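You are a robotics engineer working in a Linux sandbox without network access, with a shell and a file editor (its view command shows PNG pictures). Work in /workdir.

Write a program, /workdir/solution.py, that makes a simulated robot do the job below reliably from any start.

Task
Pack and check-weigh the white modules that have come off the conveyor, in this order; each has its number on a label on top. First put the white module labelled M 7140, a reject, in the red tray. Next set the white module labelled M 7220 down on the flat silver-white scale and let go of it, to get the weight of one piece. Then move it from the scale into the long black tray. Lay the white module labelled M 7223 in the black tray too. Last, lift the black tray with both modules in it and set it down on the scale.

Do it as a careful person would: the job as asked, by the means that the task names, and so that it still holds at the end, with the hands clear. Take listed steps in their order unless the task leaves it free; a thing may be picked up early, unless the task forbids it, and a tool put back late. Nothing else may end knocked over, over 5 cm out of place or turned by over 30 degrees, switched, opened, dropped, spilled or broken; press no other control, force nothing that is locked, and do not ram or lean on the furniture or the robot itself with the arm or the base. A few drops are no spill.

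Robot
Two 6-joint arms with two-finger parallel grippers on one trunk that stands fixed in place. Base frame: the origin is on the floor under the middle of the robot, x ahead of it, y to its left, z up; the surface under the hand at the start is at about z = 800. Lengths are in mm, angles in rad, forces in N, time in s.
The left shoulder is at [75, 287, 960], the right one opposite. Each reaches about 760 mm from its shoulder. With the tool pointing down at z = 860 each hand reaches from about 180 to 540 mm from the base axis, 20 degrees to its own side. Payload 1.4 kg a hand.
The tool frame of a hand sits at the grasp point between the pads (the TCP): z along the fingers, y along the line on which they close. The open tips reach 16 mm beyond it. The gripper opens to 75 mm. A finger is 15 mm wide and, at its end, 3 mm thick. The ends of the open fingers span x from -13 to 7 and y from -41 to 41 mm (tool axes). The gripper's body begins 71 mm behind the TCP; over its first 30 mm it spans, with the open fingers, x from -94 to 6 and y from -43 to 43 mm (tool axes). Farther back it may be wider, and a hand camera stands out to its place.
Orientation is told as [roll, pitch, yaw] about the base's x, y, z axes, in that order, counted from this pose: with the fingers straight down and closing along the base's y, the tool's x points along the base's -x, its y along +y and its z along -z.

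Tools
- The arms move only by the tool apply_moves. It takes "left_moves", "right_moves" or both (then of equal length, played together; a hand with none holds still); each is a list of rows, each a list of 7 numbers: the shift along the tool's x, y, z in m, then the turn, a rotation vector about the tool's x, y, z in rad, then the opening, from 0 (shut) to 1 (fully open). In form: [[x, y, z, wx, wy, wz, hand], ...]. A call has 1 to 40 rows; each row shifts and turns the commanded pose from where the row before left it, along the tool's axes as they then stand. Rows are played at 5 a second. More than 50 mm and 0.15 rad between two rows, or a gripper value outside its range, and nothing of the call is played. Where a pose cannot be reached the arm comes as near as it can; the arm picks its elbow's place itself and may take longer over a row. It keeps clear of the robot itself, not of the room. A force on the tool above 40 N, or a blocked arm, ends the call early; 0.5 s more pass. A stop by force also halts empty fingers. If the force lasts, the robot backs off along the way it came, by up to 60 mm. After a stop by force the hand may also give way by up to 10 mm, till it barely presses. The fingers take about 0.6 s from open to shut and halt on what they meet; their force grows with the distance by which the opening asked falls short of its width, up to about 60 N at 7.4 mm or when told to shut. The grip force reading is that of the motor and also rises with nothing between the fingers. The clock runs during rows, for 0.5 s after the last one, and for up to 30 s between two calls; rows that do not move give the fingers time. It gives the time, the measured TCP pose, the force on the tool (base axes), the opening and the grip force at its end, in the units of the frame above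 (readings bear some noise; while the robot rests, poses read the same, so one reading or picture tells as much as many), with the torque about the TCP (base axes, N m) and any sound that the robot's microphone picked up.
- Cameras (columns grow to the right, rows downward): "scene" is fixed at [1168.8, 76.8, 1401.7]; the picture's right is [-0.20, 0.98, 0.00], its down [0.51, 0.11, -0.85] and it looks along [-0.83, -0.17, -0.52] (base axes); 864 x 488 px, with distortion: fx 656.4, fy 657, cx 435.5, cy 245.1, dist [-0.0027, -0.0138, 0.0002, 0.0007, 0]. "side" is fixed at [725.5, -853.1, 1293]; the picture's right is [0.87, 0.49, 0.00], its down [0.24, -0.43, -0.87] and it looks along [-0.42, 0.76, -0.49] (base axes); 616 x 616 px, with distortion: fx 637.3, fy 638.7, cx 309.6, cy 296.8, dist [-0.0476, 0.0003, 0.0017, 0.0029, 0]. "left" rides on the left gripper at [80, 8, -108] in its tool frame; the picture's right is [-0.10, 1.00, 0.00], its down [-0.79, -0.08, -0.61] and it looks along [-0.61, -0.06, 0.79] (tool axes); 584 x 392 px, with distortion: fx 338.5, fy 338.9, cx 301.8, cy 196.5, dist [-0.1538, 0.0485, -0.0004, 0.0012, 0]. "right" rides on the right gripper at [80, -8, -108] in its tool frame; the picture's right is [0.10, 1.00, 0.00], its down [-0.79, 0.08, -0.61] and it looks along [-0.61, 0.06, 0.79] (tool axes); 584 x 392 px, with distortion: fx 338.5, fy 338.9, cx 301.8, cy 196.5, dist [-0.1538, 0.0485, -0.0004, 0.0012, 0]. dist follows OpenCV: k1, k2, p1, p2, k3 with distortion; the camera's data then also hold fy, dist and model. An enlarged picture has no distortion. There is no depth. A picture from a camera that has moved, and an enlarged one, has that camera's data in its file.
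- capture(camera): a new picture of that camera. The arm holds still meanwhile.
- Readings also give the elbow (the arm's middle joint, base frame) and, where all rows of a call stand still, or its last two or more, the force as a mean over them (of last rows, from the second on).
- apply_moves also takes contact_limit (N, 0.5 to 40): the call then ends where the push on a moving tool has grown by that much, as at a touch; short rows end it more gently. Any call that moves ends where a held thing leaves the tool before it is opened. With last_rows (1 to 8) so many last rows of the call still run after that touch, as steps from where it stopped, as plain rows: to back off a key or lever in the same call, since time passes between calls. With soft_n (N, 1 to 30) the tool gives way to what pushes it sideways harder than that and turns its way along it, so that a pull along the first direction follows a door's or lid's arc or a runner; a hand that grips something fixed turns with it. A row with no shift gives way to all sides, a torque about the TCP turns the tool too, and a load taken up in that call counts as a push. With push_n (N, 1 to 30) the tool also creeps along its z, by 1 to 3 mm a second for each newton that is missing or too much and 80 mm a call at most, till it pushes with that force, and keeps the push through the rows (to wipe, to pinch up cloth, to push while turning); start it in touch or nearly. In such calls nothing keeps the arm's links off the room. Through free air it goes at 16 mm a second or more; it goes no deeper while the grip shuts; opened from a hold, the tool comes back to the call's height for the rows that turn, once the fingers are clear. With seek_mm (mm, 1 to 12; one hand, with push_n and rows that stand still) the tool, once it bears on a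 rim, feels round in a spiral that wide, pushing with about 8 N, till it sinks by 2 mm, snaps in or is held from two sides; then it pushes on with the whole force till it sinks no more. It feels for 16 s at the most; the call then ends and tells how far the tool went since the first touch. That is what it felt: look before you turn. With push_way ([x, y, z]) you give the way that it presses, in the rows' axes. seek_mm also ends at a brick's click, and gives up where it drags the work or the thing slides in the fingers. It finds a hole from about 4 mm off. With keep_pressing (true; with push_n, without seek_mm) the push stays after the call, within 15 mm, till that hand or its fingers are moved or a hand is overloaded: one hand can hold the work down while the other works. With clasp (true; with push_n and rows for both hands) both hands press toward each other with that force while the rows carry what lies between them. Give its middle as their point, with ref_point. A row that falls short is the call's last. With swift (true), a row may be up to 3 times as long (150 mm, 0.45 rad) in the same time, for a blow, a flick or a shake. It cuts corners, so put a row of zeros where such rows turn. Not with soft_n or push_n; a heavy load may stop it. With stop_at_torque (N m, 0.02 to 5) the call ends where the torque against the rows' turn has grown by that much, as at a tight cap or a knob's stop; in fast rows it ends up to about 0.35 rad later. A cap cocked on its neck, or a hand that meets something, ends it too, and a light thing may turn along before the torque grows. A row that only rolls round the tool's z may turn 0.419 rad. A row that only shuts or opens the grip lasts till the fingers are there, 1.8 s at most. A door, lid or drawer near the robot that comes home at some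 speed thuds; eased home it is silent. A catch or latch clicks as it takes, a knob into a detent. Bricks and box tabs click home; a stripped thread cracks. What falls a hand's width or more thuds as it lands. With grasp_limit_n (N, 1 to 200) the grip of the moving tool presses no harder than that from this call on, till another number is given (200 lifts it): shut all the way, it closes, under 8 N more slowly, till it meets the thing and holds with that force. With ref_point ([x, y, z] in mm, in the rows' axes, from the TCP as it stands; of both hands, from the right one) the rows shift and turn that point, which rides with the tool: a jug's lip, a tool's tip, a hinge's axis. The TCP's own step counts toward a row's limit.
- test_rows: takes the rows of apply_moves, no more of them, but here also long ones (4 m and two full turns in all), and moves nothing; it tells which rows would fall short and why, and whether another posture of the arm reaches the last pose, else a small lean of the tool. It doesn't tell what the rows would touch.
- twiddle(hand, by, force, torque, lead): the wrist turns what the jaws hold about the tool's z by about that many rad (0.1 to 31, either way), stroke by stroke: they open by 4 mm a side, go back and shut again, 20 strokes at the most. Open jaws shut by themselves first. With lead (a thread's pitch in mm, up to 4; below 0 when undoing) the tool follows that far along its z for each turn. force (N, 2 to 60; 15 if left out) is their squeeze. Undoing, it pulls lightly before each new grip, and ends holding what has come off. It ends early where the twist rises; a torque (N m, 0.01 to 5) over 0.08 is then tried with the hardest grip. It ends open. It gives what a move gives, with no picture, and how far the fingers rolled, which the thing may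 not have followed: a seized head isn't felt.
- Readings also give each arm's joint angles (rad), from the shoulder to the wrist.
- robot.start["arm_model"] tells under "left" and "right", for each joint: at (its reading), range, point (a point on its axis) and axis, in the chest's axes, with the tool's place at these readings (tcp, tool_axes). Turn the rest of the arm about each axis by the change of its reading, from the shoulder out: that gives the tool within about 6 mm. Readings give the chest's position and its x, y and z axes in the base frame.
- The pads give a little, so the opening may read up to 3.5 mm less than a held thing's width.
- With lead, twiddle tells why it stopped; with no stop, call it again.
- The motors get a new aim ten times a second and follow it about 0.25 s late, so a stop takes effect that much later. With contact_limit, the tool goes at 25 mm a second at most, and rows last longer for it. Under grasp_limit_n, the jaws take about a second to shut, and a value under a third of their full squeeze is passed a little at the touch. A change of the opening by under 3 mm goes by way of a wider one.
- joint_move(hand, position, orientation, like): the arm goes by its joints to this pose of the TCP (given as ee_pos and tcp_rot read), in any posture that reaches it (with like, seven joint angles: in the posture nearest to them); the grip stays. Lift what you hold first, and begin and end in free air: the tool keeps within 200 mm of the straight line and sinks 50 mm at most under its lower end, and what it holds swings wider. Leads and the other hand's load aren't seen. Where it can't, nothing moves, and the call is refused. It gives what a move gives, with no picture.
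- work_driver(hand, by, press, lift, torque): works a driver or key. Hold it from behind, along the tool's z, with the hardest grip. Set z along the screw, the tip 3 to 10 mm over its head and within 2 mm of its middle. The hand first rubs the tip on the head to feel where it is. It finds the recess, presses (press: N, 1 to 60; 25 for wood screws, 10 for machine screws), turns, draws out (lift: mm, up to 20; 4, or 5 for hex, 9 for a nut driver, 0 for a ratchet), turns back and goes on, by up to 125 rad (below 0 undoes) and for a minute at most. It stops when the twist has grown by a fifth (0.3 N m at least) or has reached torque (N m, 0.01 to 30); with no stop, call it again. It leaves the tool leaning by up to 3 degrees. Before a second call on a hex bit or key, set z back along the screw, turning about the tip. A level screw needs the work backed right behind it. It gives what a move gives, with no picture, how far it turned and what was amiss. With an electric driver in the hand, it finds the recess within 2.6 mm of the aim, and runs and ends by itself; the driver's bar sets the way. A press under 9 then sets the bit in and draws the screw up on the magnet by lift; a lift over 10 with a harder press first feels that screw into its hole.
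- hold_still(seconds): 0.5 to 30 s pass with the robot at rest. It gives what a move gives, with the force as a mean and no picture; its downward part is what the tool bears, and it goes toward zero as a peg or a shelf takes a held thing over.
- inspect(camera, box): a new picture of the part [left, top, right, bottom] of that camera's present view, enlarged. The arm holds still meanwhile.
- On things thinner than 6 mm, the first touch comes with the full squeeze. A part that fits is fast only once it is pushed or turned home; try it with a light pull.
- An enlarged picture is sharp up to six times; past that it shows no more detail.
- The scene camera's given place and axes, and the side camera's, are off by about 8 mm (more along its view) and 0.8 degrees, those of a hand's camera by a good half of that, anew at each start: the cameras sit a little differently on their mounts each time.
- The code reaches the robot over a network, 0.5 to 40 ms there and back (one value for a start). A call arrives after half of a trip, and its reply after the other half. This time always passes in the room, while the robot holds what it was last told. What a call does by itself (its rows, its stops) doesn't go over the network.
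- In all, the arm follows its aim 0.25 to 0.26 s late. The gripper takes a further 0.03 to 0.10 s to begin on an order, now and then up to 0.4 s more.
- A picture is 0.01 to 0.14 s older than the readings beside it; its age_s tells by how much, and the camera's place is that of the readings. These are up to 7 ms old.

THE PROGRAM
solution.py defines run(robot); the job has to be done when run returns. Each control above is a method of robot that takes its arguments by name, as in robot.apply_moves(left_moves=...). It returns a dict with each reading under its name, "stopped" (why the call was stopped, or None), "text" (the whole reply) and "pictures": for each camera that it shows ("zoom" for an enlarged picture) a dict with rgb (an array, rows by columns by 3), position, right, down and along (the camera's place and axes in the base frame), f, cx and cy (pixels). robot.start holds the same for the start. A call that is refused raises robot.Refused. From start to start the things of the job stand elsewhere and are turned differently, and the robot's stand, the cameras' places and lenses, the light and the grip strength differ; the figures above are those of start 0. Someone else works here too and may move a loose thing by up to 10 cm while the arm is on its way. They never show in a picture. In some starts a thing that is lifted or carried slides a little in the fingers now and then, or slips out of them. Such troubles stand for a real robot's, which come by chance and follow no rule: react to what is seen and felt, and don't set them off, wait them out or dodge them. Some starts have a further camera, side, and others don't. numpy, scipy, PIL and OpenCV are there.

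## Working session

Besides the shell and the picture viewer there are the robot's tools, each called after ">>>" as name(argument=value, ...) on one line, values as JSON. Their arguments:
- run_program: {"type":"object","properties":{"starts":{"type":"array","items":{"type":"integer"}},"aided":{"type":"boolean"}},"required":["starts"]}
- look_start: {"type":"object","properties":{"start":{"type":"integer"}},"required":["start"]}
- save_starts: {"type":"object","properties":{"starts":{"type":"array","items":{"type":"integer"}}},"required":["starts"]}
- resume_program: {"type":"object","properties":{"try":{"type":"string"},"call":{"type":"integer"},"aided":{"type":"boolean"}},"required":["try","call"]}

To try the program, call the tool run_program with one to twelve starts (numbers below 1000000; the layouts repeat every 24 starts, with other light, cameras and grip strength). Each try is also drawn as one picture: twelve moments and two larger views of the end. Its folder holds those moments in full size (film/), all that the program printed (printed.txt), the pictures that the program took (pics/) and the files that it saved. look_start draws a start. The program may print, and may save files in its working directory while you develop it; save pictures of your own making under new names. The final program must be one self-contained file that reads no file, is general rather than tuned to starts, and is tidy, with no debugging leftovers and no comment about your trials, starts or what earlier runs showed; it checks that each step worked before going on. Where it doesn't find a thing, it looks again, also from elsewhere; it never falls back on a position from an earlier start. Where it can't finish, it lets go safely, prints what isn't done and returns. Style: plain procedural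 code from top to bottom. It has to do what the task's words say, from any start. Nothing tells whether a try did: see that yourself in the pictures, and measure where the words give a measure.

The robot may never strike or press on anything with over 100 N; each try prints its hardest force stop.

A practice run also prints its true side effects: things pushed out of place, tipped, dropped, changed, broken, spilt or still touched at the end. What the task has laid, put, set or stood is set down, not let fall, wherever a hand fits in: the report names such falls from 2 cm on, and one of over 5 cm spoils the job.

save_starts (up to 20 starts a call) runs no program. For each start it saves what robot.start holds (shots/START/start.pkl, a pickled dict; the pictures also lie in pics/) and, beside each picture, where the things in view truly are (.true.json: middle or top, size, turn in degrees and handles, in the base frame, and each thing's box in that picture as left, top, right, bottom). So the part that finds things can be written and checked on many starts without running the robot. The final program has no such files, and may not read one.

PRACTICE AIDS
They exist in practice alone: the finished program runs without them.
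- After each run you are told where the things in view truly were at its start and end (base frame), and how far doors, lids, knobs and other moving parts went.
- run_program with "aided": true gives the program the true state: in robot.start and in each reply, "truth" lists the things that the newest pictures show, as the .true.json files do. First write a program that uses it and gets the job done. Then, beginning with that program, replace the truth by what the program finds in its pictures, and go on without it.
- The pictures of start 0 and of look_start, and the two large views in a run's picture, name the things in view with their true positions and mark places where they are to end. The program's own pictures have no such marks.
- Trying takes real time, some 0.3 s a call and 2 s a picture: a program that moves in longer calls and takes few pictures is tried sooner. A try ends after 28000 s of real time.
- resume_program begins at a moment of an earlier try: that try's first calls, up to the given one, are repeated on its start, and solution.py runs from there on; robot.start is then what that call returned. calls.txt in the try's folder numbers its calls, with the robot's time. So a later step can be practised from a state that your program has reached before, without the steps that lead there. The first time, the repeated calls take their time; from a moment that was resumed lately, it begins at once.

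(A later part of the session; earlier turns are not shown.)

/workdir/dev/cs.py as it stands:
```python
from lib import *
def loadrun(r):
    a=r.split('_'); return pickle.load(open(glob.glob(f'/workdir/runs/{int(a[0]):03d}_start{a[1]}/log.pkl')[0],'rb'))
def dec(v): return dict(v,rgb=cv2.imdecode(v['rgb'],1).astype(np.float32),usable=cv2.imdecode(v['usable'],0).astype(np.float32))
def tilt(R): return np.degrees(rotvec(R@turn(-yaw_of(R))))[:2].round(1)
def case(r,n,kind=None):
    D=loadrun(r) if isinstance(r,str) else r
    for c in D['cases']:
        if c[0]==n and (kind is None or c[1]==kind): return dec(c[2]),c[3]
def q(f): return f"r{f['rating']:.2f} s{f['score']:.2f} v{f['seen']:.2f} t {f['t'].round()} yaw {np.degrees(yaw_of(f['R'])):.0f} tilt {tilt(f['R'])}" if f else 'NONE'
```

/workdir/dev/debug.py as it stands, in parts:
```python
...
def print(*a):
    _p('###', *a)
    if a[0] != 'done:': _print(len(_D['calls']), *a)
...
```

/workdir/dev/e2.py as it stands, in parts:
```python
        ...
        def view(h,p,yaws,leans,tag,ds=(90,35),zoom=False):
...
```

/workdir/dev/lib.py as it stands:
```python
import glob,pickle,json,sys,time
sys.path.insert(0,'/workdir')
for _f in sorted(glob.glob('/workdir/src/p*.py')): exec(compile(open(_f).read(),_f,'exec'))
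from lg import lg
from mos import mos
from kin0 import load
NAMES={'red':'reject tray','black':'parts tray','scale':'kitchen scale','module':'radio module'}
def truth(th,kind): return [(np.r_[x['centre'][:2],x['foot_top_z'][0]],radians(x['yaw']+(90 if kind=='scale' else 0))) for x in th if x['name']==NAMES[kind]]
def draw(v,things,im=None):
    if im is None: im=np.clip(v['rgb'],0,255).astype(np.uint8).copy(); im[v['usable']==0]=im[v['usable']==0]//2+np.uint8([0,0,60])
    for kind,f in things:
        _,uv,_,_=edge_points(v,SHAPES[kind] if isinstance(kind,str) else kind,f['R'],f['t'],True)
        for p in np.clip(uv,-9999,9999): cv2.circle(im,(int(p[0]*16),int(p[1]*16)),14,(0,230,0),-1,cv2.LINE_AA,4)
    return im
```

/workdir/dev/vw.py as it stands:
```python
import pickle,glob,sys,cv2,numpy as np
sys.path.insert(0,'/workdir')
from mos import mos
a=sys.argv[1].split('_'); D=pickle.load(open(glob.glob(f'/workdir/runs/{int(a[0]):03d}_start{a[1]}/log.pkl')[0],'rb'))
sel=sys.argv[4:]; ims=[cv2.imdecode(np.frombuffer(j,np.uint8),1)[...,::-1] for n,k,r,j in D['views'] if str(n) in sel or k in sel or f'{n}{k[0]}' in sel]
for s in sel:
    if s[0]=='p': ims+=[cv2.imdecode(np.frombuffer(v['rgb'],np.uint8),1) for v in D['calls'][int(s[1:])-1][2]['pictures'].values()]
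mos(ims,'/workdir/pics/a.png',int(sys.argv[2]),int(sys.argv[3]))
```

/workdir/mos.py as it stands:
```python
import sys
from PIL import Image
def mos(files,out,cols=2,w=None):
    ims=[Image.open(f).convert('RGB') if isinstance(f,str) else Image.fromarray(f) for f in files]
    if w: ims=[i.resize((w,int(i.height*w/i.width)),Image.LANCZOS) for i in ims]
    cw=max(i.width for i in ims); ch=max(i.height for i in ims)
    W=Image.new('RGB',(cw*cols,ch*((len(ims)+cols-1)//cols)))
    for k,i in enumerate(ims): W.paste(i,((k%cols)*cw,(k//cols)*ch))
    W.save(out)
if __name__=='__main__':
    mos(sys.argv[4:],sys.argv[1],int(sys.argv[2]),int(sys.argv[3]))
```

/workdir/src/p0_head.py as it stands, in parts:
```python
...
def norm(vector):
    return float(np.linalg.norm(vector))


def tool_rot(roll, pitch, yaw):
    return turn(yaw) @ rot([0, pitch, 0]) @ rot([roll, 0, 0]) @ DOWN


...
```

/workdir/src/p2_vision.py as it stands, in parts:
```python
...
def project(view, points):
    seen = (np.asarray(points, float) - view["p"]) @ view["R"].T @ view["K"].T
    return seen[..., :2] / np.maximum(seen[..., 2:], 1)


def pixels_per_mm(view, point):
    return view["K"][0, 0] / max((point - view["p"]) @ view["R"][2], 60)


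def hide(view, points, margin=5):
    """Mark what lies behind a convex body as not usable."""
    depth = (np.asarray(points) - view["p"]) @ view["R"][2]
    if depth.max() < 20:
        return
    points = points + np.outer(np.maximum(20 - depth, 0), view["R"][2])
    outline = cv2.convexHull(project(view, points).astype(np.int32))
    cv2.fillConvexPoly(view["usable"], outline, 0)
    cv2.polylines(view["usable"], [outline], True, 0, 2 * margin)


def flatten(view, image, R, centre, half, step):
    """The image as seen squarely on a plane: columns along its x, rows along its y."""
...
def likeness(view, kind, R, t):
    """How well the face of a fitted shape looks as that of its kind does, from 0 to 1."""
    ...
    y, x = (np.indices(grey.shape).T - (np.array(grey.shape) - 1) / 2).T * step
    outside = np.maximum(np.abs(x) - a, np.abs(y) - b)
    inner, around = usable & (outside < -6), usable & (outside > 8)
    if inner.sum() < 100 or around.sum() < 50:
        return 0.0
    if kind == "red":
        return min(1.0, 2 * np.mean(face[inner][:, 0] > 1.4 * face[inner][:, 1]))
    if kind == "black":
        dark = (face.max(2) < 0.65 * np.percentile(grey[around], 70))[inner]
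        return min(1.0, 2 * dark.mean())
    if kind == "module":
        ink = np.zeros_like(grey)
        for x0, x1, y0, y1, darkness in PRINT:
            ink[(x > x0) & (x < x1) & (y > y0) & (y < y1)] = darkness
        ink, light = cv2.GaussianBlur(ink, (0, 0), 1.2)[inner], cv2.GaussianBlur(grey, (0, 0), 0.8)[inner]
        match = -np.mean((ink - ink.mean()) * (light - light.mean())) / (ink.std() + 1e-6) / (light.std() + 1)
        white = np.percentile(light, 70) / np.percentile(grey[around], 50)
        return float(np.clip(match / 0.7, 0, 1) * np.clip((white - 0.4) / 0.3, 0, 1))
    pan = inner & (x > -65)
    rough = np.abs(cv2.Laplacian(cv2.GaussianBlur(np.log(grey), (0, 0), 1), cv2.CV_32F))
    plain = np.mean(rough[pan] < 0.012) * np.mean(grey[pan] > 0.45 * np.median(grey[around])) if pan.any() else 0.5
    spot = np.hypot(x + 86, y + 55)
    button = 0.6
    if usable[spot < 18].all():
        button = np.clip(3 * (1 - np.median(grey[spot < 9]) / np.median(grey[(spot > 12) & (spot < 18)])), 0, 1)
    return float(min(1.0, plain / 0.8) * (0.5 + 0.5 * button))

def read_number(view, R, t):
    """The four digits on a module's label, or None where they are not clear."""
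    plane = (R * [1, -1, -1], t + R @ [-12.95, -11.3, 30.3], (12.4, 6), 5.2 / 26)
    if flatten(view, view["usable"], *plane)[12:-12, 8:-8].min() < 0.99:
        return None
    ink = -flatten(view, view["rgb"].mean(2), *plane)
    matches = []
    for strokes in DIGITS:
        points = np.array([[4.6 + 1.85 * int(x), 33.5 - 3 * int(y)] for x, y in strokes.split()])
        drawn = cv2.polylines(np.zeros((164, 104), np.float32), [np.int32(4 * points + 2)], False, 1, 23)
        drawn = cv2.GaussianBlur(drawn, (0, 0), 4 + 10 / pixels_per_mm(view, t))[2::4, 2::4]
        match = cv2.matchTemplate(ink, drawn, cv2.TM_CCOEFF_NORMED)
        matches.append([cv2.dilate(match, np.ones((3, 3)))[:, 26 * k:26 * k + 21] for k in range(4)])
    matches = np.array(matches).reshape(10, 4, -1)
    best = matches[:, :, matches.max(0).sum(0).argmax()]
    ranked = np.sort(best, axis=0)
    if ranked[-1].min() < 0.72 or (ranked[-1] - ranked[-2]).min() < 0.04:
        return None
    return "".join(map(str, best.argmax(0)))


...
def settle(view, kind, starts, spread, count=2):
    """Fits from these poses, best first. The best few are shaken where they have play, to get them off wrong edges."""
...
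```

View /workdir/pics/a.png

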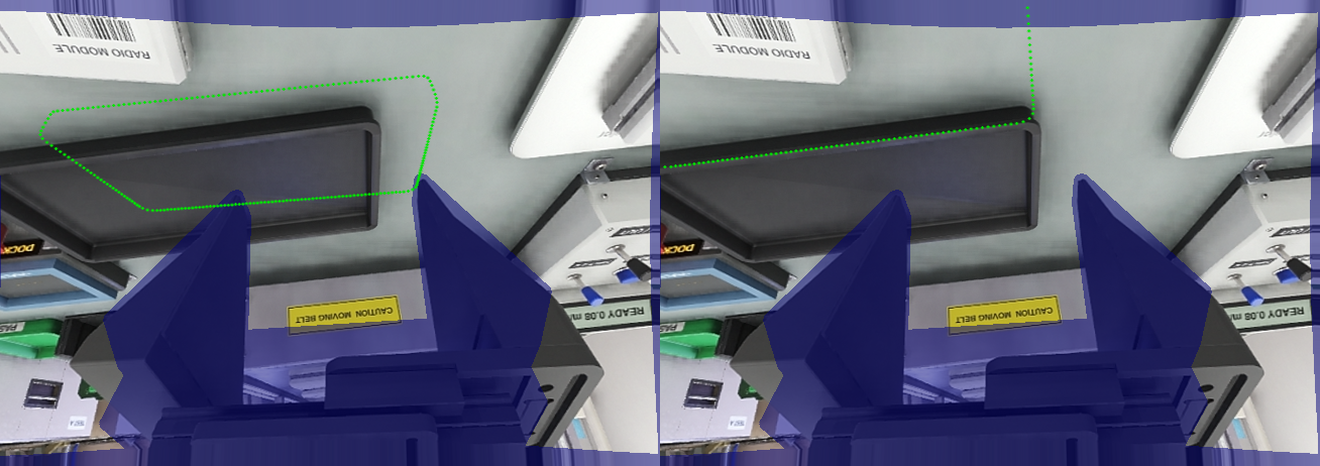

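```bash
cd /workdir && awk -F'[][ ]' '$2>108' runs/008_start5/trace.txt | cut -c1-120 | head -32; echo; awk -F'[][ ]' '$2<250' runs/008_start4/trace.txt | grep -v seat | cut -c1-120; python3 dev/vw.py 8_5 3 560 $(grep -E "module 7223" runs/008_start5/trace.txt | head -3 | awk -F'[][ ]' '{print $2}'); cp pics/a.png pics/b.png;  python3 dev/vw.py 8_4 3 560 $(grep -E "(module|place).*(NONE|r0.[34])" runs/008_start4/trace.txt | head -9 | awk -F'[][ ]' '{print $2}')
```

```text
[109 t=161] module 7223 r0.78 s0.78 v1.00 tilt [0.2, 0.4]
[109 t=161]    -> 7223 [436, -14, 797] -100 err [1, 4, -3]
[111 t=163] module 7223 NONE
[117 t=173]    -> 7223 [433, -19, 800] -100 err [-2, -1, 0]
[117 t=173] spot scene ['7223']
[117 t=173] ### setback: module M 7223 was not where it had been
[120 t=181] place black r0.65 s0.65 v1.00 tilt [-0.1, -0.5] shift [1, 0, 0]
[120 t=181]    -> black [641, -27, 800] 111 err [-2, -2, 0]
[120 t=181] PICK 7223 right lean 40 [0, 0, 22]
[122 t=186] module 7223 r0.78 s0.78 v1.00 tilt [0.2, 0.5]
[122 t=186]    -> 7223 [436, -14, 797] -100 err [1, 4, -3]
[124 t=188] module 7223 NONE
[128 t=199]    -> 7223 [430, 0, 800] -101 err [-5, 18, 0]
[128 t=199] spot side ['7223']
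[128 t=199] ### setback: module M 7223 was not where it had been
[132 t=207] place black r0.66 s0.66 v1.00 tilt [-0.2, -0.4] shift [1, 0, 1]
[132 t=207]    -> black [641, -26, 800] 111 err [-2, -1, 0]
[132 t=207] PICK 7223 right lean 40 [0, 0, 22]
[134 t=212] module 7223 r0.75 s0.77 v0.92 tilt [0.1, 0.1]
[134 t=212]    -> 7223 [435, -16, 797] -100 err [0, 2, -3]
[136 t=215] module 7223 r0.77 s0.77 v1.00 tilt [-0.2, 0.0]
[136 t=215]    -> 7223 [436, -16, 798] -100 err [1, 2, -2]
[138 t=216] module 7223 NONE
[143 t=230]    -> 7223 [434, -16, 800] -100 err [-1, 2, 0]
[143 t=230] spot left ['7223']
[143 t=230] ### setback: module M 7223 was not where it had been
[147 t=240] place black r0.65 s0.65 v1.00 tilt [0.1, -0.2] shift [0, 0, 0]
[147 t=240]    -> black [640, -27, 800] 111 err [-3, -2, 0]
[147 t=240] PICK 7223 right lean 40 [0, 0, 22]
[149 t=246] module 7223 NONE
[155 t=256] spot right []
[159 t=262] spot left []

[4 t=4]    -> black [613, 167, 800] 91 err [-17, 24, 0]
[5 t=4]    -> 7220 [442, 235, 800] -104 err [-21, 22, 0]
[6 t=4]    -> 7140 [419, -132, 800] -113 err [-17, 12, 0]
[7 t=4]    -> 7223 [461, 111, 800] 0 err [-19, 18, 0]
[8 t=4]    -> red [618, -93, 800] -1 
[9 t=4]    -> scale [507, 474, 800] 0 err [-23, 31, 0]
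[9 t=4] spot scene ['7140', '7220', '7223', 'black', 'red', 'scale']
[9 t=4] ### done: find the modules, the trays and the scale
[11 t=14] place red r0.59 s0.61 v0.91 tilt [4.0, 7.7] shift [-8, -8, 3]
[11 t=14]    -> red [609, -101, 803] -3 err [-23, -5, 3]
[11 t=14] PICK 7140 right lean 35 [16, 0, 22]
[13 t=20] module 7140 r0.75 s0.76 v0.96 tilt [1.8, 4.1]
[13 t=20]    -> 7140 [436, -146, 795] -117 err [0, -2, -5]
[15 t=22] module 7140 r0.74 s0.76 v1.00 tilt [0.0, 0.2]
[15 t=22]    -> 7140 [437, -143, 796] -117 err [1, 1, -4]
[17 t=23] module 7140 r0.75 s0.75 v1.00 tilt [0.1, 0.2]
[17 t=23]    -> 7140 [436, -144, 796] -118 err [0, 0, -4]
[19 t=24] module 7140 NONE
[23 t=33]    -> 7140 [419, -132, 800] -113 err [-17, 12, 0]
[23 t=33] spot scene ['7140']
[23 t=33] ### setback: module M 7140 was not where it had been
[26 t=41] place red r0.65 s0.69 v0.82 tilt [2.2, 4.2] shift [9, -5, 12]
[26 t=41]    -> red [619, -106, 815] -3 err [-13, -10, 15]
[26 t=41] PICK 7140 right lean 35 [0, 0, 22]
[28 t=47] module 7140 r0.73 s0.76 v0.85 tilt [-0.1, 0.0]
[28 t=47]    -> 7140 [436, -146, 797] -117 err [0, -2, -3]
[30 t=48] module 7140 r0.76 s0.76 v1.00 tilt [0.0, -0.1]
[30 t=48]    -> 7140 [436, -144, 796] -117 err [0, 0, -4]
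[32 t=52] hold 7140 61.5 tool in thing [1.0, 1.1, 20.2]
[38 t=62] place red NONE shift None
[38 t=62] ### setback: the red tray is not in sight
[49 t=81] touch -0.3 xy [2, 1] F [-1.2, 0.5, 2.7]
[49 t=81]    -> 7140 [439, -142, 796] -117 err [0, 0, -4]
[54 t=91] place red r0.63 s0.65 v0.87 tilt [2.3, 4.0] shift [1, 1, -1]
[54 t=91]    -> red [620, -105, 814] -3 err [-12, -9, 14]
[54 t=91] PICK 7140 right lean 35 [0, 0, 22]
[56 t=97] module 7140 r0.76 s0.78 v0.92 tilt [-0.1, -0.1]
[56 t=97]    -> 7140 [440, -143, 796] -117 err [1, 0, -4]
[58 t=98] module 7140 r0.74 s0.74 v1.00 tilt [0.1, 0.0]
[58 t=98]    -> 7140 [439, -142, 796] -117 err [0, 1, -4]
[60 t=102] hold 7140 61.7 tool in thing [1.4, -1.7, 20.8]
[66 t=112] place red NONE shift None
[66 t=112] ### setback: the red tray is not in sight
[77 t=131] touch 0.1 xy [3, 1] F [-0.1, 0.8, 3.0]
[77 t=131]    -> 7140 [440, -141, 797] -117 err [-1, 0, -3]
[82 t=141] place red r0.62 s0.64 v0.89 tilt [2.4, 4.1] shift [0, 0, 0]
[82 t=141]    -> red [619, -105, 814] -3 err [-13, -9, 14]
[82 t=141] PICK 7140 right lean 35 [0, 0, 22]
[84 t=147] module 7140 r0.76 s0.77 v0.95 tilt [-0.1, -0.1]
[84 t=147]    -> 7140 [442, -142, 796] -117 err [1, -1, -4]
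[86 t=149] module 7140 r0.75 s0.75 v1.00 tilt [0.0, 0.1]
[86 t=149]    -> 7140 [440, -140, 796] -117 err [-1, 1, -4]
[88 t=153] hold 7140 61.4 tool in thing [1.7, -2.2, 19.3]
[94 t=163] place red r0.34 s0.42 v0.53 tilt [2.4, 4.0] shift [-1, 2, 0]
[94 t=163]    -> red [619, -103, 814] -8 err [-13, -7, 14]
[99 t=166] place red r0.38 s0.52 v0.35 tilt [2.4, 4.0] shift [0, 1, 0]
[99 t=166]    -> red [619, -102, 814] -9 err [-13, -6, 14]
[112 t=179] touch -4.8 xy [-12, -3] F [6.1, 3.1, -2.6]
[112 t=179]    -> 7140 [607, -104, 818] 173 err [7, -4, 3]
[115 t=183] module 7140 r0.78 s0.79 v1.00 tilt [1.6, 12.5]
[115 t=183]    -> 7140 [607, -106, 814] 174 err [4, -4, 10]
[115 t=183] place red r0.51 s0.56 v0.73 tilt [2.5, 3.9] shift [7, 2, 1]
[115 t=183]    -> red [626, -100, 811] -2 err [-6, -4, 11]
[115 t=183] ### setback: module M 7140 does not lie flat in its place
[118 t=186] place red r0.61 s0.63 v0.92 tilt [2.5, 3.6] shift [-7, -4, 2]
[118 t=186]    -> red [619, -104, 814] -2 err [-13, -8, 14]
[118 t=186] PICK 7140 right lean 40 [16, 0, 22]
[121 t=189] module 7140 r0.82 s0.82 v1.00 tilt [1.6, 12.8]
[121 t=189]    -> 7140 [607, -110, 814] 173 err [4, -8, 10]
[123 t=191] module 7140 NONE
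[131 t=200] spot side []
[136 t=205] spot left []
[147 t=216] spot right []
[156 t=222] spot left []
[166 t=230] spot right []
[176 t=239] spot left []
[186 t=249] spot right []
[192 t=252] spot scene []
[192 t=252] ### setback: cannot find module M 7140
[196 t=260] place red r0.61 s0.63 v0.91 tilt [2.5, 3.2] shift [2, -2, -3]
[196 t=260]    -> red [621, -105, 811] -3 err [-11, -9, 11]
[196 t=260] PICK 7140 right lean 40 [16, 0, 22]
[198 t=263] module 7140 r0.82 s0.82 v1.00 tilt [1.7, 12.8]
[198 t=263]    -> 7140 [607, -110, 814] 173 err [4, -8, 10]
[200 t=265] module 7140 r0.82 s0.82 v1.00 tilt [1.3, 12.6]
[200 t=265]    -> 7140 [606, -108, 814] 173 err [3, -6, 10]
[202 t=266] module 7140 r0.80 s0.82 v1.00 tilt [1.2, 12.5]
[202 t=266]    -> 7140 [605, -108, 814] 173 err [2, -6, 10]
[205 t=270] hold 7140 61.6 tool in thing [13.0, -0.8, 23.0]
[213 t=277] place red r0.48 s0.58 v0.53 tilt [-0.1, -0.0] shift [5, 1, -1]
[213 t=277]    -> red [626, -104, 811] -6 err [-6, -8, 11]
[216 t=280] place red r0.32 s0.43 v0.36 tilt [-0.0, -0.0] shift [0, 4, -2]
[216 t=280]    -> red [626, -100, 809] -6 err [-6, -4, 9]
[227 t=291] touch -14.3 xy [8, 3] F [-3.2, -1.8, -1.1]
[227 t=291]    -> 7140 [635, -97, 799] 173 err [8, -3, -5]
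[230 t=295] module 7140 r0.75 s0.75 v1.00 tilt [0.9, -1.9]
[230 t=295]    -> 7140 [633, -100, 802] 174 err [7, -5, -2]
[230 t=295] place red r0.37 s0.41 v0.94 tilt [0.0, -0.2] shift [9, -8, 2]
[230 t=295]    -> red [635, -108, 800] -6 err [4, -12, 0]
[230 t=295] ### done: put M 7140 in the red tray
[234 t=304] place scale r0.69 s0.76 v0.75 tilt [2.1, -1.3] shift [28, -19, -1]
[234 t=304]    -> scale [532, 450, 797] 2 err [2, 7, -3]
[236 t=306] place scale r0.72 s0.77 v0.81 tilt [0.0, -0.2] shift [1, -2, 1]
[236 t=306]    -> scale [533, 448, 797] 2 err [3, 5, -3]
[236 t=306] PICK 7220 left lean 15 [0, 0, 22]
[238 t=312] module 7220 r0.81 s0.84 v0.90 tilt [-0.9, -1.3]
[238 t=312]    -> 7220 [466, 214, 799] -103 err [3, 1, -1]
[240 t=313] module 7220 r0.69 s0.69 v1.00 tilt [-3.1, 0.5]
[240 t=313]    -> 7220 [467, 218, 800] -103 err [4, 5, 0]
[242 t=314] module 7220 r0.68 s0.68 v1.00 tilt [0.4, 0.1]
[242 t=314]    -> 7220 [467, 218, 799] -103 err [4, 5, -1]
[244 t=315] module 7220 r0.68 s0.68 v1.00 tilt [0.1, 0.2]
[244 t=315]    -> 7220 [467, 218, 799] -103 err [4, 5, -1]
[246 t=319] hold 7220 61.4 tool in thing [2.2, -0.1, 23.7]
```

View /workdir/pics/b.png

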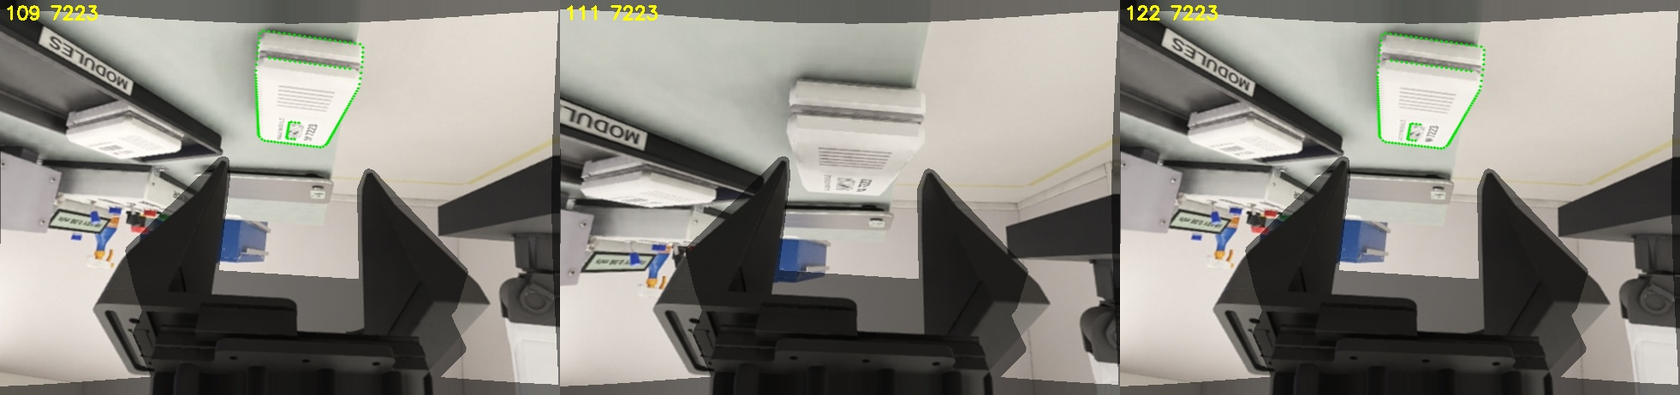

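View /workdir/pics/a.png

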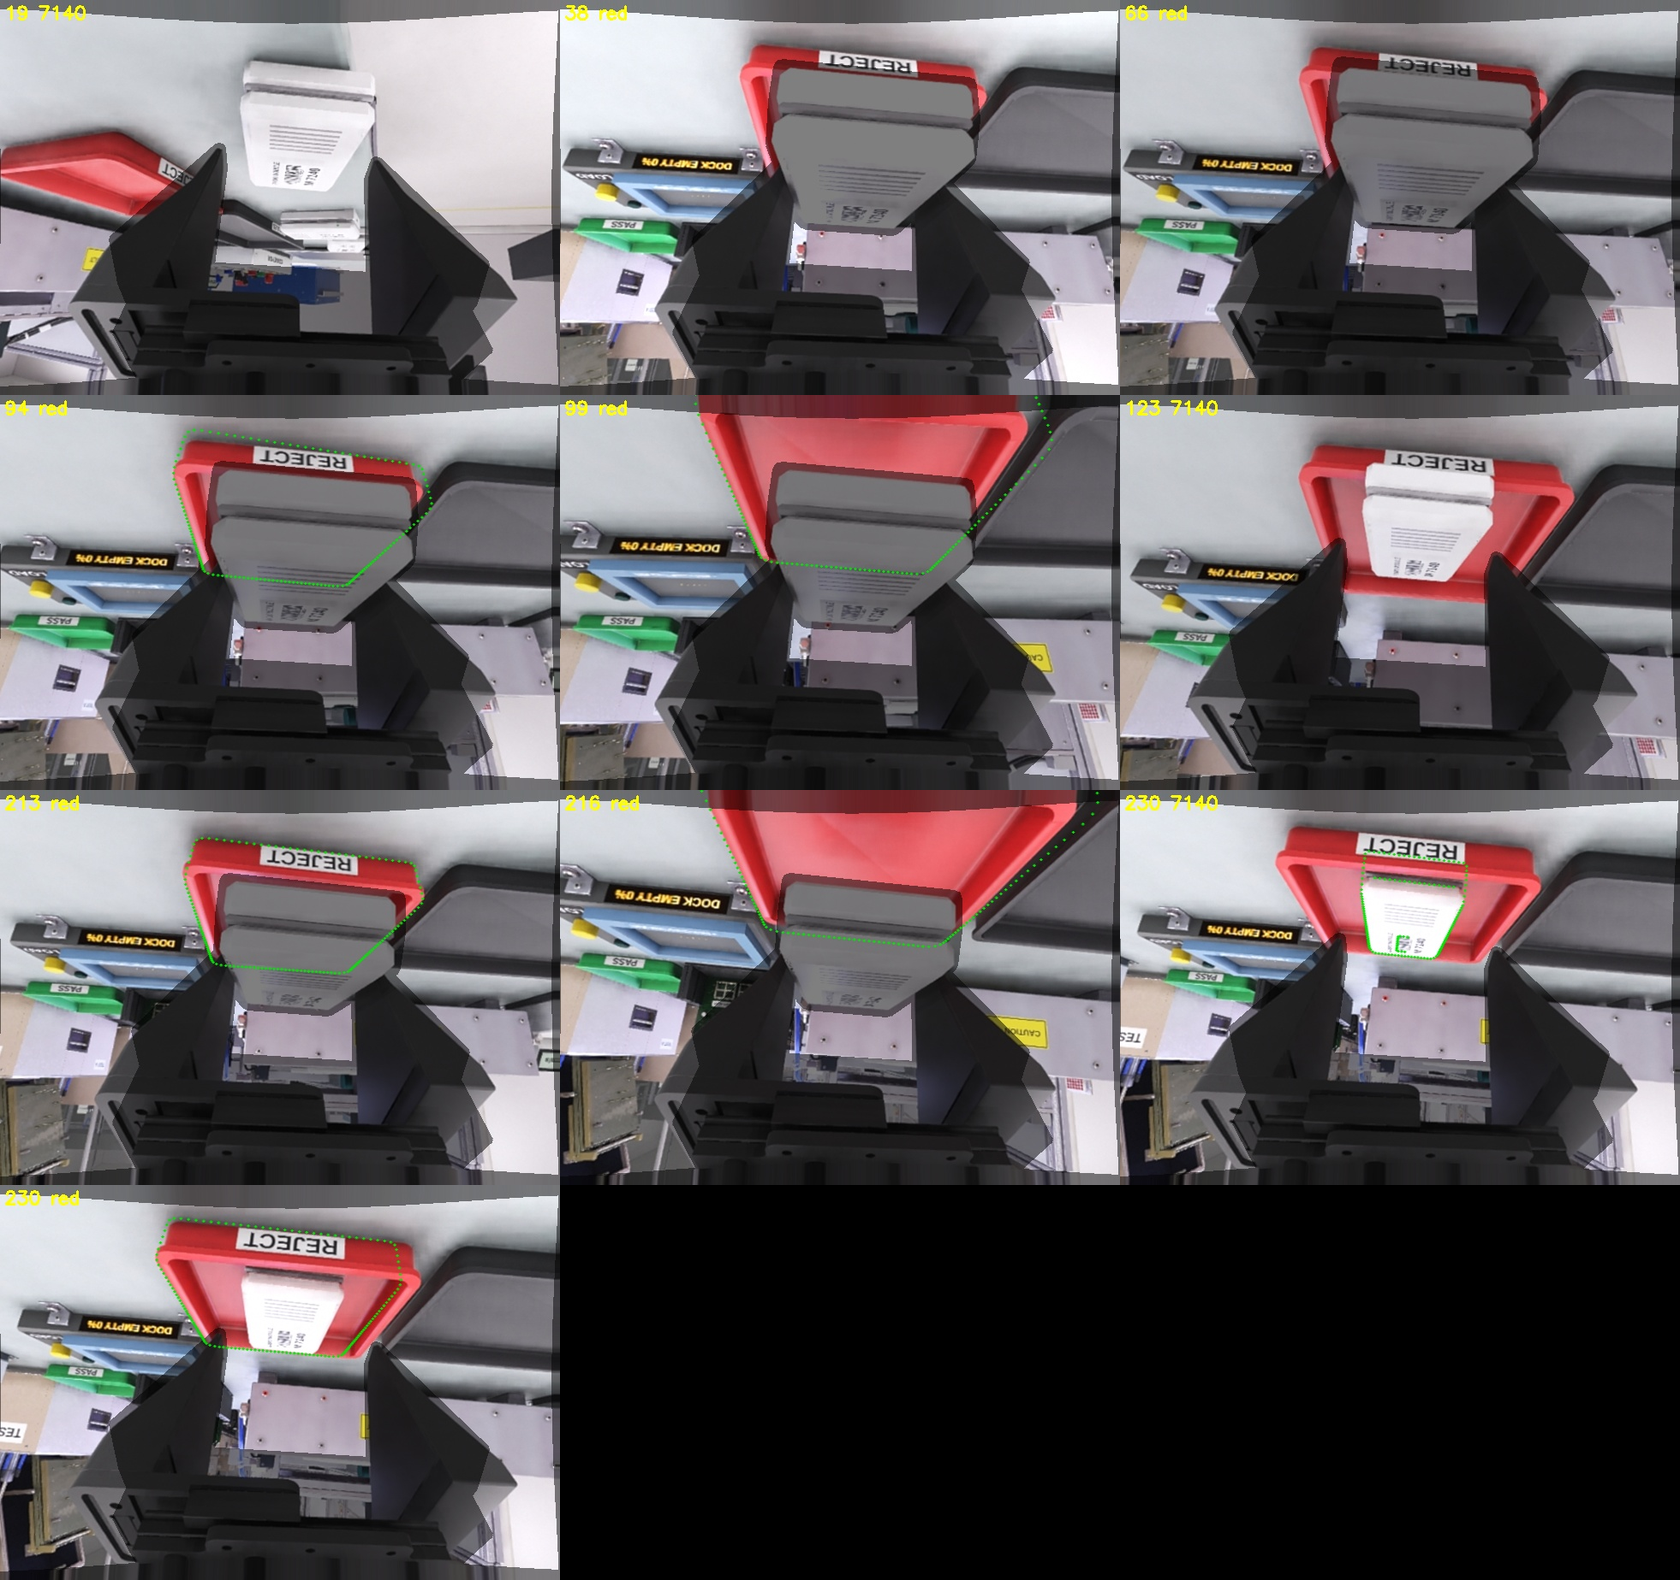

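```bash
cd /workdir/dev && cat > g9.py <<'E'
from cs import *
for r,n in (('8_5',111),('8_5',149),('8_4',19),('8_4',123)):
    v,a=case(r,n); label,(t,R),known,res=a
    F=settle(v,'module',[(R,t)],[25,25,15,.1,.1,.3]); print(r,n,q(F[0]),read_number(v,F[0]['R'],F[0]['t']))
D=loadrun('8_4')
for i in range(94,114):
    n,k,r=D['calls'][i]
    if n=='apply_moves':
        m=np.array(k['right_moves']); R=tool_rot(*D['calls'][i-1][2]['right_tcp_rot']) if 'right_tcp_rot' in D['calls'][i-1][2] else R
        print(i+1,len(m),(R@m[:,:3].sum(0)*1000).round(1),r['right_ee_pos'],r['right_tcp_rot'],r['right_contact_force'],r['right_joint angles'])
E
python3 g9.py
```

```text
8_5 111 r0.33 s0.65 v1.00 t [435. -14. 798.] yaw -100 tilt [ 0.1 -0.3] None
8_5 149 r0.71 s0.71 v1.00 t [434. -15. 797.] yaw -101 tilt [0.2 0.3] None
8_4 19 r0.75 s0.75 v1.00 t [ 437. -144.  796.] yaw -118 tilt [ 0.1 -0.1] 7146
8_4 123 r0.82 s0.82 v1.00 t [ 606. -109.  813.] yaw 173 tilt [ 1.4 12.6] 7146
95 5 [55.1 -9.6 17.7] [594.5, -103.2, 874.1] [0.061, -0.413, -0.145] [3.0, 1.0, -0.6] [0.36, 1.241, 0.0, 0.304, 1.201, 1.712, 0.463]
96 2 [23.2  0.1 11.3] [597.5, -102.4, 871.9] [0.063, -0.424, -0.145] [2.9, 1.2, -2.1] [0.36, 1.25, 0.0, 0.297, 1.192, 1.716, 0.463]
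97 2 [20.1 -0.7 13.6] [600.2, -101.9, 881.7] [0.074, -0.444, -0.152] [-3.7, -1.4, 0.5] [0.36, 1.227, 0.0, 0.309, 1.18, 1.716, 0.463]
98 2 [17.4 -1.2  3.9] [600.1, -102.2, 884.3] [0.075, -0.447, -0.159] [-3.0, -1.4, 0.1] [0.36, 1.225, 0.0, 0.3, 1.187, 1.719, 0.469]
100 3 [16.8  0.6 -8.9] [599.1, -102.9, 879.2] [0.07, -0.436, -0.157] [1.5, 0.7, -0.7] [0.36, 1.244, 0.0, 0.283, 1.199, 1.719, 0.469]
101 3 [17.8  1.1 -3.8] [599.4, -103.0, 878.9] [0.07, -0.436, -0.157] [1.7, 1.4, -0.4] [0.36, 1.243, 0.0, 0.284, 1.197, 1.719, 0.469]
102 3 [17.5  1.2 -3.5] [602.4, -101.8, 882.3] [0.077, -0.452, -0.164] [-4.3, -1.9, 1.0] [0.36, 1.234, 0.0, 0.295, 1.178, 1.723, 0.473]
103 3 [14.5  0.  -6.8] [602.5, -103.0, 882.5] [0.075, -0.452, -0.166] [0.3, -0.3, 0.6] [0.358, 1.244, 0.0, 0.272, 1.192, 1.724, 0.473]
104 8 [ 14.5   1.4 -35. ] [604.8, -103.6, 868.7] [0.066, -0.449, -0.171] [-3.0, -0.4, 0.6] [0.358, 1.258, 0.0, 0.297, 1.162, 1.733, 0.48]
105 2 [-0. -0. -4.] [602.4, -104.4, 849.6] [0.049, -0.421, -0.164] [5.2, 2.3, -2.8] [0.358, 1.286, 0.0, 0.311, 1.15, 1.733, 0.48]
106 2 [-0. -0. -4.] [602.8, -104.7, 847.0] [0.054, -0.428, -0.168] [2.4, 0.9, -1.8] [0.358, 1.232, 0.0, 0.431, 1.077, 1.733, 0.48]
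107 2 [-0. -0. -4.] [603.8, -104.2, 844.1] [0.058, -0.435, -0.169] [3.8, 1.3, -1.4] [0.358, 1.216, 0.0, 0.476, 1.04, 1.733, 0.48]
108 2 [-0. -0. -4.] [603.7, -103.8, 842.6] [0.058, -0.435, -0.169] [5.8, 2.7, -0.2] [0.358, 1.208, 0.0, 0.499, 1.025, 1.733, 0.48]
109 2 [-0. -0. -4.] [605.7, -103.4, 842.3] [0.063, -0.442, -0.171] [-3.6, -0.4, -1.3] [0.358, 1.21, 0.0, 0.501, 1.014, 1.733, 0.48]
110 2 [-0. -0. -4.] [604.6, -103.4, 836.8] [0.059, -0.438, -0.169] [7.3, 2.0, -1.2] [0.358, 1.201, 0.0, 0.538, 0.99, 1.733, 0.48]
111 2 [-0. -0. -4.] [606.0, -103.7, 836.6] [0.064, -0.445, -0.173] [8.6, 4.1, 0.5] [0.356, 1.197, 0.0, 0.55, 0.976, 1.733, 0.48]
112 2 [0.  0.  6.2] [604.7, -104.6, 837.1] [0.059, -0.438, -0.171] [6.1, 3.1, -2.6] [0.356, 1.203, 0.0, 0.532, 0.993, 1.733, 0.48]
113 4 [0. 0. 0.] [605.8, -104.2, 837.4] [0.058, -0.445, -0.171] [2.0, 0.1, -1.2] [0.358, 1.201, 0.0, 0.539, 0.984, 1.738, 0.48]
114 11 [-45.2   4.1  77.7] [564.3, -101.4, 915.0] [0.068, -0.45, -0.176] [5.3, 0.8, -0.1] [0.389, 0.906, 0.0, 0.794, 1.023, 1.747, 0.513]
```

```bash
cd /workdir && python3 - <<'E'
s=open('src/p2_vision.py').read()
s=s.replace('''        dark = (face.max(2) < 0.65 * np.percentile(grey[around], 70))[inner]
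        return min(1.0, 2 * dark.mean())
''','''        light, ground = face[..., :2].max(2)[inner], np.percentile(grey[around], 80)
        return min(1.0, 1.7 * np.sum(light < 0.8 * ground) / (np.sum(light < 1.2 * ground) + 1))
''')
s=s.replace('''        ink, light = cv2.GaussianBlur(ink, (0, 0), 1.2)[inner], cv2.GaussianBlur(grey, (0, 0), 0.8)[inner]
''','''        blur_x, blur_y = np.hypot(0.8, 0.5 * pixel_size(view, R, t + 30 * R[:, 2]))
        ink, light = (cv2.GaussianBlur(image, (0, 0), blur_x + more, sigmaY=blur_y + more)[inner]
                      for image, more in ((ink, 0.3), (grey, 0)))
''')
s=s.replace('''def hide(view''','''def pixel_size(view, R, t):
    """The mm that one pixel covers along the x and the y of a face."""
    return 1 / np.linalg.norm(project(view, t + R.T[:2]) - project(view, t), axis=1).clip(0.1)


def hide(view''')
s=s.replace('''    matches = []
    for strokes''','''    blur_x, blur_y = 4 + 10 * pixel_size(view, *plane[:2])
    matches = []
    for strokes''')
s=s.replace("cv2.GaussianBlur(drawn, (0, 0), 4 + 10 / pixels_per_mm(view, t))","cv2.GaussianBlur(drawn, (0, 0), blur_x, sigmaY=blur_y)")
open('src/p2_vision.py','w').write(s)
E
cd dev; cat > g9.py <<'E'
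from cs import *
import collections
C=collections.Counter()
for s in range(1,7):
  D=loadrun(f'8_{s}')
  for n,k,v,a in D['cases']:
    if k!='module': continue
    v=dec(v); label,(t,R),known,res=a
    f=res or settle(v,'module',[(R,t)],[25,25,15,.1,.1,.3])[0]
    num=read_number(v,f['R'],f['t']); lk=likeness(v,'module',f['R'],f['t']); ps=pixel_size(v,f['R'],f['t']+f['R']@[-13,-11,30])
    C[(round(float(ps.max())*4)/4,'ok' if num==label else 'none' if num is None else 'WRONG')]+=1
    if lk<.85 or num not in(label,None): print(s,n,label,num,round(lk,2),ps.round(2),q(f))
print(sorted(C.items()))
E
python3 g9.py
```

```text
5 104 7220 1226 1.0 [2.11 0.67] r0.83 s0.83 v1.00 t [614.  35. 812.] yaw -158 tilt [-0.4 -0.1]
5 111 7223 None 0.5 [1.87 0.56] r0.32 s0.65 v1.00 t [435. -14. 798.] yaw -100 tilt [ 0.1 -0.3]
5 124 7223 2221 0.48 [1.89 0.56] r0.32 s0.66 v1.00 t [435. -14. 798.] yaw -100 tilt [-0.  -0.4]
5 138 7223 None 0.48 [1.95 0.57] r0.31 s0.65 v1.00 t [435. -14. 798.] yaw -100 tilt [ 0.2 -0. ]
5 182 7223 None 0.5 [1.8  0.56] r0.35 s0.69 v1.00 t [434. -14. 798.] yaw -101 tilt [-0.1 -0.2]
5 211 7223 None 0.59 [1.77 0.56] r0.41 s0.71 v1.00 t [435. -15. 797.] yaw -101 tilt [-0.1 -0.1]
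5 234 7223 7223 0.58 [1.75 0.56] r0.41 s0.71 v1.00 t [435. -15. 797.] yaw -101 tilt [-0.2 -0.2]
[((0.5, 'ok'), 31), ((0.75, 'none'), 5), ((0.75, 'ok'), 26), ((1.0, 'none'), 1), ((1.0, 'ok'), 10), ((1.25, 'none'), 6), ((1.25, 'ok'), 18), ((1.5, 'none'), 2), ((1.5, 'ok'), 9), ((1.75, 'none'), 7), ((1.75, 'ok'), 2), ((2.0, 'WRONG'), 2), ((2.0, 'none'), 2), ((2.5, 'none'), 1)]
```

```bash
cd /workdir/dev && cat > g9.py <<'E'
from cs import *
v,a=case('8_5',111); label,(t,R),known,res=a
f=settle(v,'module',[(R,t)],[25,25,15,.1,.1,.3])[0]; R,t=f['R'],f['t']
face=flatten(v,v['rgb'],R,t+30*R[:,2],(74,55),0.5)
print(np.percentile(face.mean(2)[60:160,60:240],70),np.median(face.mean(2)))
v2,a=case('8_5',109); f=a[-1]
mos([np.uint8(face.clip(0,255)),np.uint8(flatten(v2,v2['rgb'],f['R'],f['t']+30*f['R'][:,2],(74,55),0.5).clip(0,255))],'../pics/a.png',2,400)
E
python3 g9.py
```

```text
220.17357 195.6927
```

View /workdir/pics/a.png

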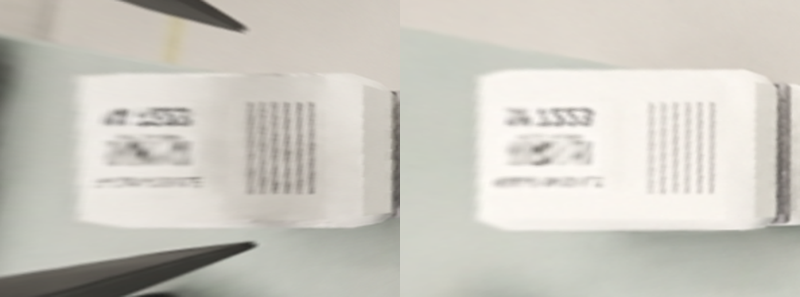

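```bash
cd /workdir && python3 - <<'E'
s=open('src/p2_vision.py').read()
a=s.index('        blur_x, blur_y = np.hypot(0.8'); b=s.index('    pan = inner')
s=s[:a]+'''        blur_x, blur_y = np.hypot(0.8, 0.5 * pixel_size(view, R, t + 30 * R[:, 2]))
        ink, light = (cv2.GaussianBlur(image, (0, 0), blur_x + more, sigmaY=blur_y + more)
                      for image, more in ((ink, 0.3), (grey, 0)))
        white = np.percentile(light[inner], 70) / np.percentile(grey[around], 50)
        ink, light = ink[inner], (light / np.where(inner, light, 1).max(0))[inner]
        match = -np.mean((ink - ink.mean()) * (light - light.mean())) / (ink.std() + 1e-6) / (light.std() + 0.005)
        return float(np.clip(match / 0.7, 0, 1) * np.clip((white - 0.4) / 0.3, 0, 1))
'''+s[b:]
s=s.replace('''    if flatten(view, view["usable"], *plane)[12:-12, 8:-8].min() < 0.99:
        return None
''','''    pixel = pixel_size(view, *plane[:2])
    if pixel.max() > 1.6 or flatten(view, view["usable"], *plane)[12:-12, 8:-8].min() < 0.99:
        return None
''').replace("4 + 10 * pixel_size(view, *plane[:2])","4 + 10 * pixel")
open('src/p2_vision.py','w').write(s)
E
cd dev; cat > bm.py <<'E'
from cs import *
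import collections
C=collections.Counter()
for r in sys.argv[1:]:
  D=loadrun(r)
  for n,k,v,a in D['cases']:
    if k!='module': continue
    v=dec(v); label,(t,R)=a[:2]; res=a[-1]
    f=res or settle(v,'module',[(R,t)],[25,25,15,.1,.1,.3])[0]
    num=read_number(v,f['R'],f['t']); lk=likeness(v,'module',f['R'],f['t']); ps=pixel_size(v,f['R'],f['t']+f['R']@[-13,-11,30])
    C[(round(float(ps.max())*4)/4,'ok' if num==label else 'none' if num is None else 'WRONG')]+=1
    if lk<.85 or num not in(label,None): print(r,n,label,num,round(lk,2),ps.round(2),q(f))
print(sorted(C.items()))
E
python3 bm.py 8_{1,2,3,4,5,6} & python3 t1.py scene module black | tail -22; wait
cat > g9.py <<'E'
from cs import *
for s in range(1,7):
  D=loadrun(f'8_{s}'); out=[]
  for n,k,r in D['calls']:
    if n=='inspect' and k['camera'] in('scene','side'):
        p=r['pictures']['zoom']; out.append((k['camera'],round(p['f']),cv2.imdecode(np.frombuffer(p['rgb'],np.uint8),1).shape[:2]))
  print(out[:7])
E
python3 g9.py
```

```text
[((0.5, 'ok'), 31), ((0.75, 'none'), 5), ((0.75, 'ok'), 26), ((1.0, 'none'), 1), ((1.0, 'ok'), 10), ((1.25, 'none'), 6), ((1.25, 'ok'), 18), ((1.5, 'none'), 2), ((1.5, 'ok'), 9), ((1.75, 'none'), 9), ((2.0, 'none'), 4), ((2.5, 'none'), 1)]
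0 module [390. -38. 800.] [0.34 0.43 0.78 0.72] dyaw 2 bad [0.23 0.41 0.55 0.52] [ 672. -231.  800.]
0 black [566. -34. 800.] [0.47 0.47 1.   0.45] dyaw -1 bad [0.5  0.7  1.   0.38] [706. -15. 800.]
4 black [630. 143. 800.] [0.45 0.45 1.   0.51] dyaw 1 bad [0.38 0.38 1.   0.39] [753. 185. 800.]
5 module [435. -18. 800.] [0.13 0.39 0.33 0.62] dyaw 0 bad [0.04 0.31 0.13 0.53] [714. 282. 800.]
7 module [ 391. -163.  800.] [0.24 0.36 0.66 0.62] dyaw 80 bad [0.09 0.49 0.18 0.5 ] [618. 373. 800.]
7 module [341. 210. 800.] None dyaw 0 bad [0.09 0.49 0.18 0.5 ] [618. 373. 800.]
7 module [395.  30. 800.] [0.27 0.45 0.6  0.53] dyaw 2 bad [0.09 0.49 0.18 0.5 ] [618. 373. 800.]
11 module [ 399. -128.  800.] [0.15 0.36 0.42 0.54] dyaw 2 bad [0.12 0.28 0.42 0.51] [411. -46. 800.]
11 module [397. 148. 800.] [0.21 0.39 0.53 0.58] dyaw 1 bad [0.12 0.28 0.42 0.51] [411. -46. 800.]
11 module [416.  22. 800.] [0.28 0.58 0.49 0.62] dyaw 1 bad [0.12 0.28 0.42 0.51] [411. -46. 800.]
12 module [430.  12. 800.] [0.29 0.5  0.58 0.8 ] dyaw 0 bad [0.13 0.35 0.36 0.54] [671. 330. 800.]
17 black [577.   7. 800.] [0.49 0.52 1.   0.5 ] dyaw 0 bad [0.53 0.82 1.   0.4 ] [750. -89. 800.]
24 black [566. -34. 800.] [0.47 0.47 1.   0.45] dyaw -0 bad [0.5  0.69 1.   0.4 ] [755. -61. 800.]
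31 black [563. 100. 800.] [0.49 0.49 1.   0.52] dyaw -0 bad [0.52 0.76 1.   0.4 ] [752. -87. 800.]
32 black [619.  22. 800.] [0.46 0.47 1.   0.45] dyaw -1 bad [0.46 0.56 1.   0.39] [ 739. -101.  800.]
module [0.   0.47 0.74] [0.14 0.3  0.49]
black [0.41 0.45 0.56] [0.34 0.48 0.53]
[('scene', 1320, (486, 864)), ('scene', 2991, (486, 864)), ('scene', 3185, (486, 864)), ('scene', 2726, (486, 864)), ('scene', 1721, (486, 864)), ('scene', 1773, (486, 864)), ('scene', 1550, (486, 864))]
[('scene', 1283, (486, 864)), ('scene', 2937, (486, 864)), ('scene', 2877, (486, 864)), ('scene', 3281, (486, 864)), ('scene', 2784, (486, 864)), ('scene', 2142, (486, 864)), ('scene', 1465, (486, 864))]
[('scene', 1447, (486, 864)), ('scene', 3390, (486, 864)), ('scene', 2666, (486, 864)), ('scene', 2983, (486, 864)), ('scene', 1714, (486, 864)), ('scene', 2018, (486, 864)), ('scene', 1800, (486, 864))]
[('scene', 1392, (486, 864)), ('scene', 3346, (486, 864)), ('scene', 3070, (486, 864)), ('scene', 3203, (486, 864)), ('scene', 1903, (486, 864)), ('scene', 1800, (486, 864)), ('scene', 3346, (486, 864))]
[('scene', 1340, (486, 864)), ('scene', 3056, (486, 864)), ('scene', 3314, (486, 864)), ('scene', 2730, (486, 864)), ('scene', 3181, (486, 864)), ('scene', 1900, (486, 864)), ('scene', 1764, (486, 864))]
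[('scene', 1238, (486, 864)), ('scene', 2902, (486, 864)), ('scene', 2698, (486, 864)), ('scene', 3104, (486, 864)), ('scene', 1621, (486, 864)), ('scene', 1763, (486, 864)), ('scene', 1329, (486, 864))]
```

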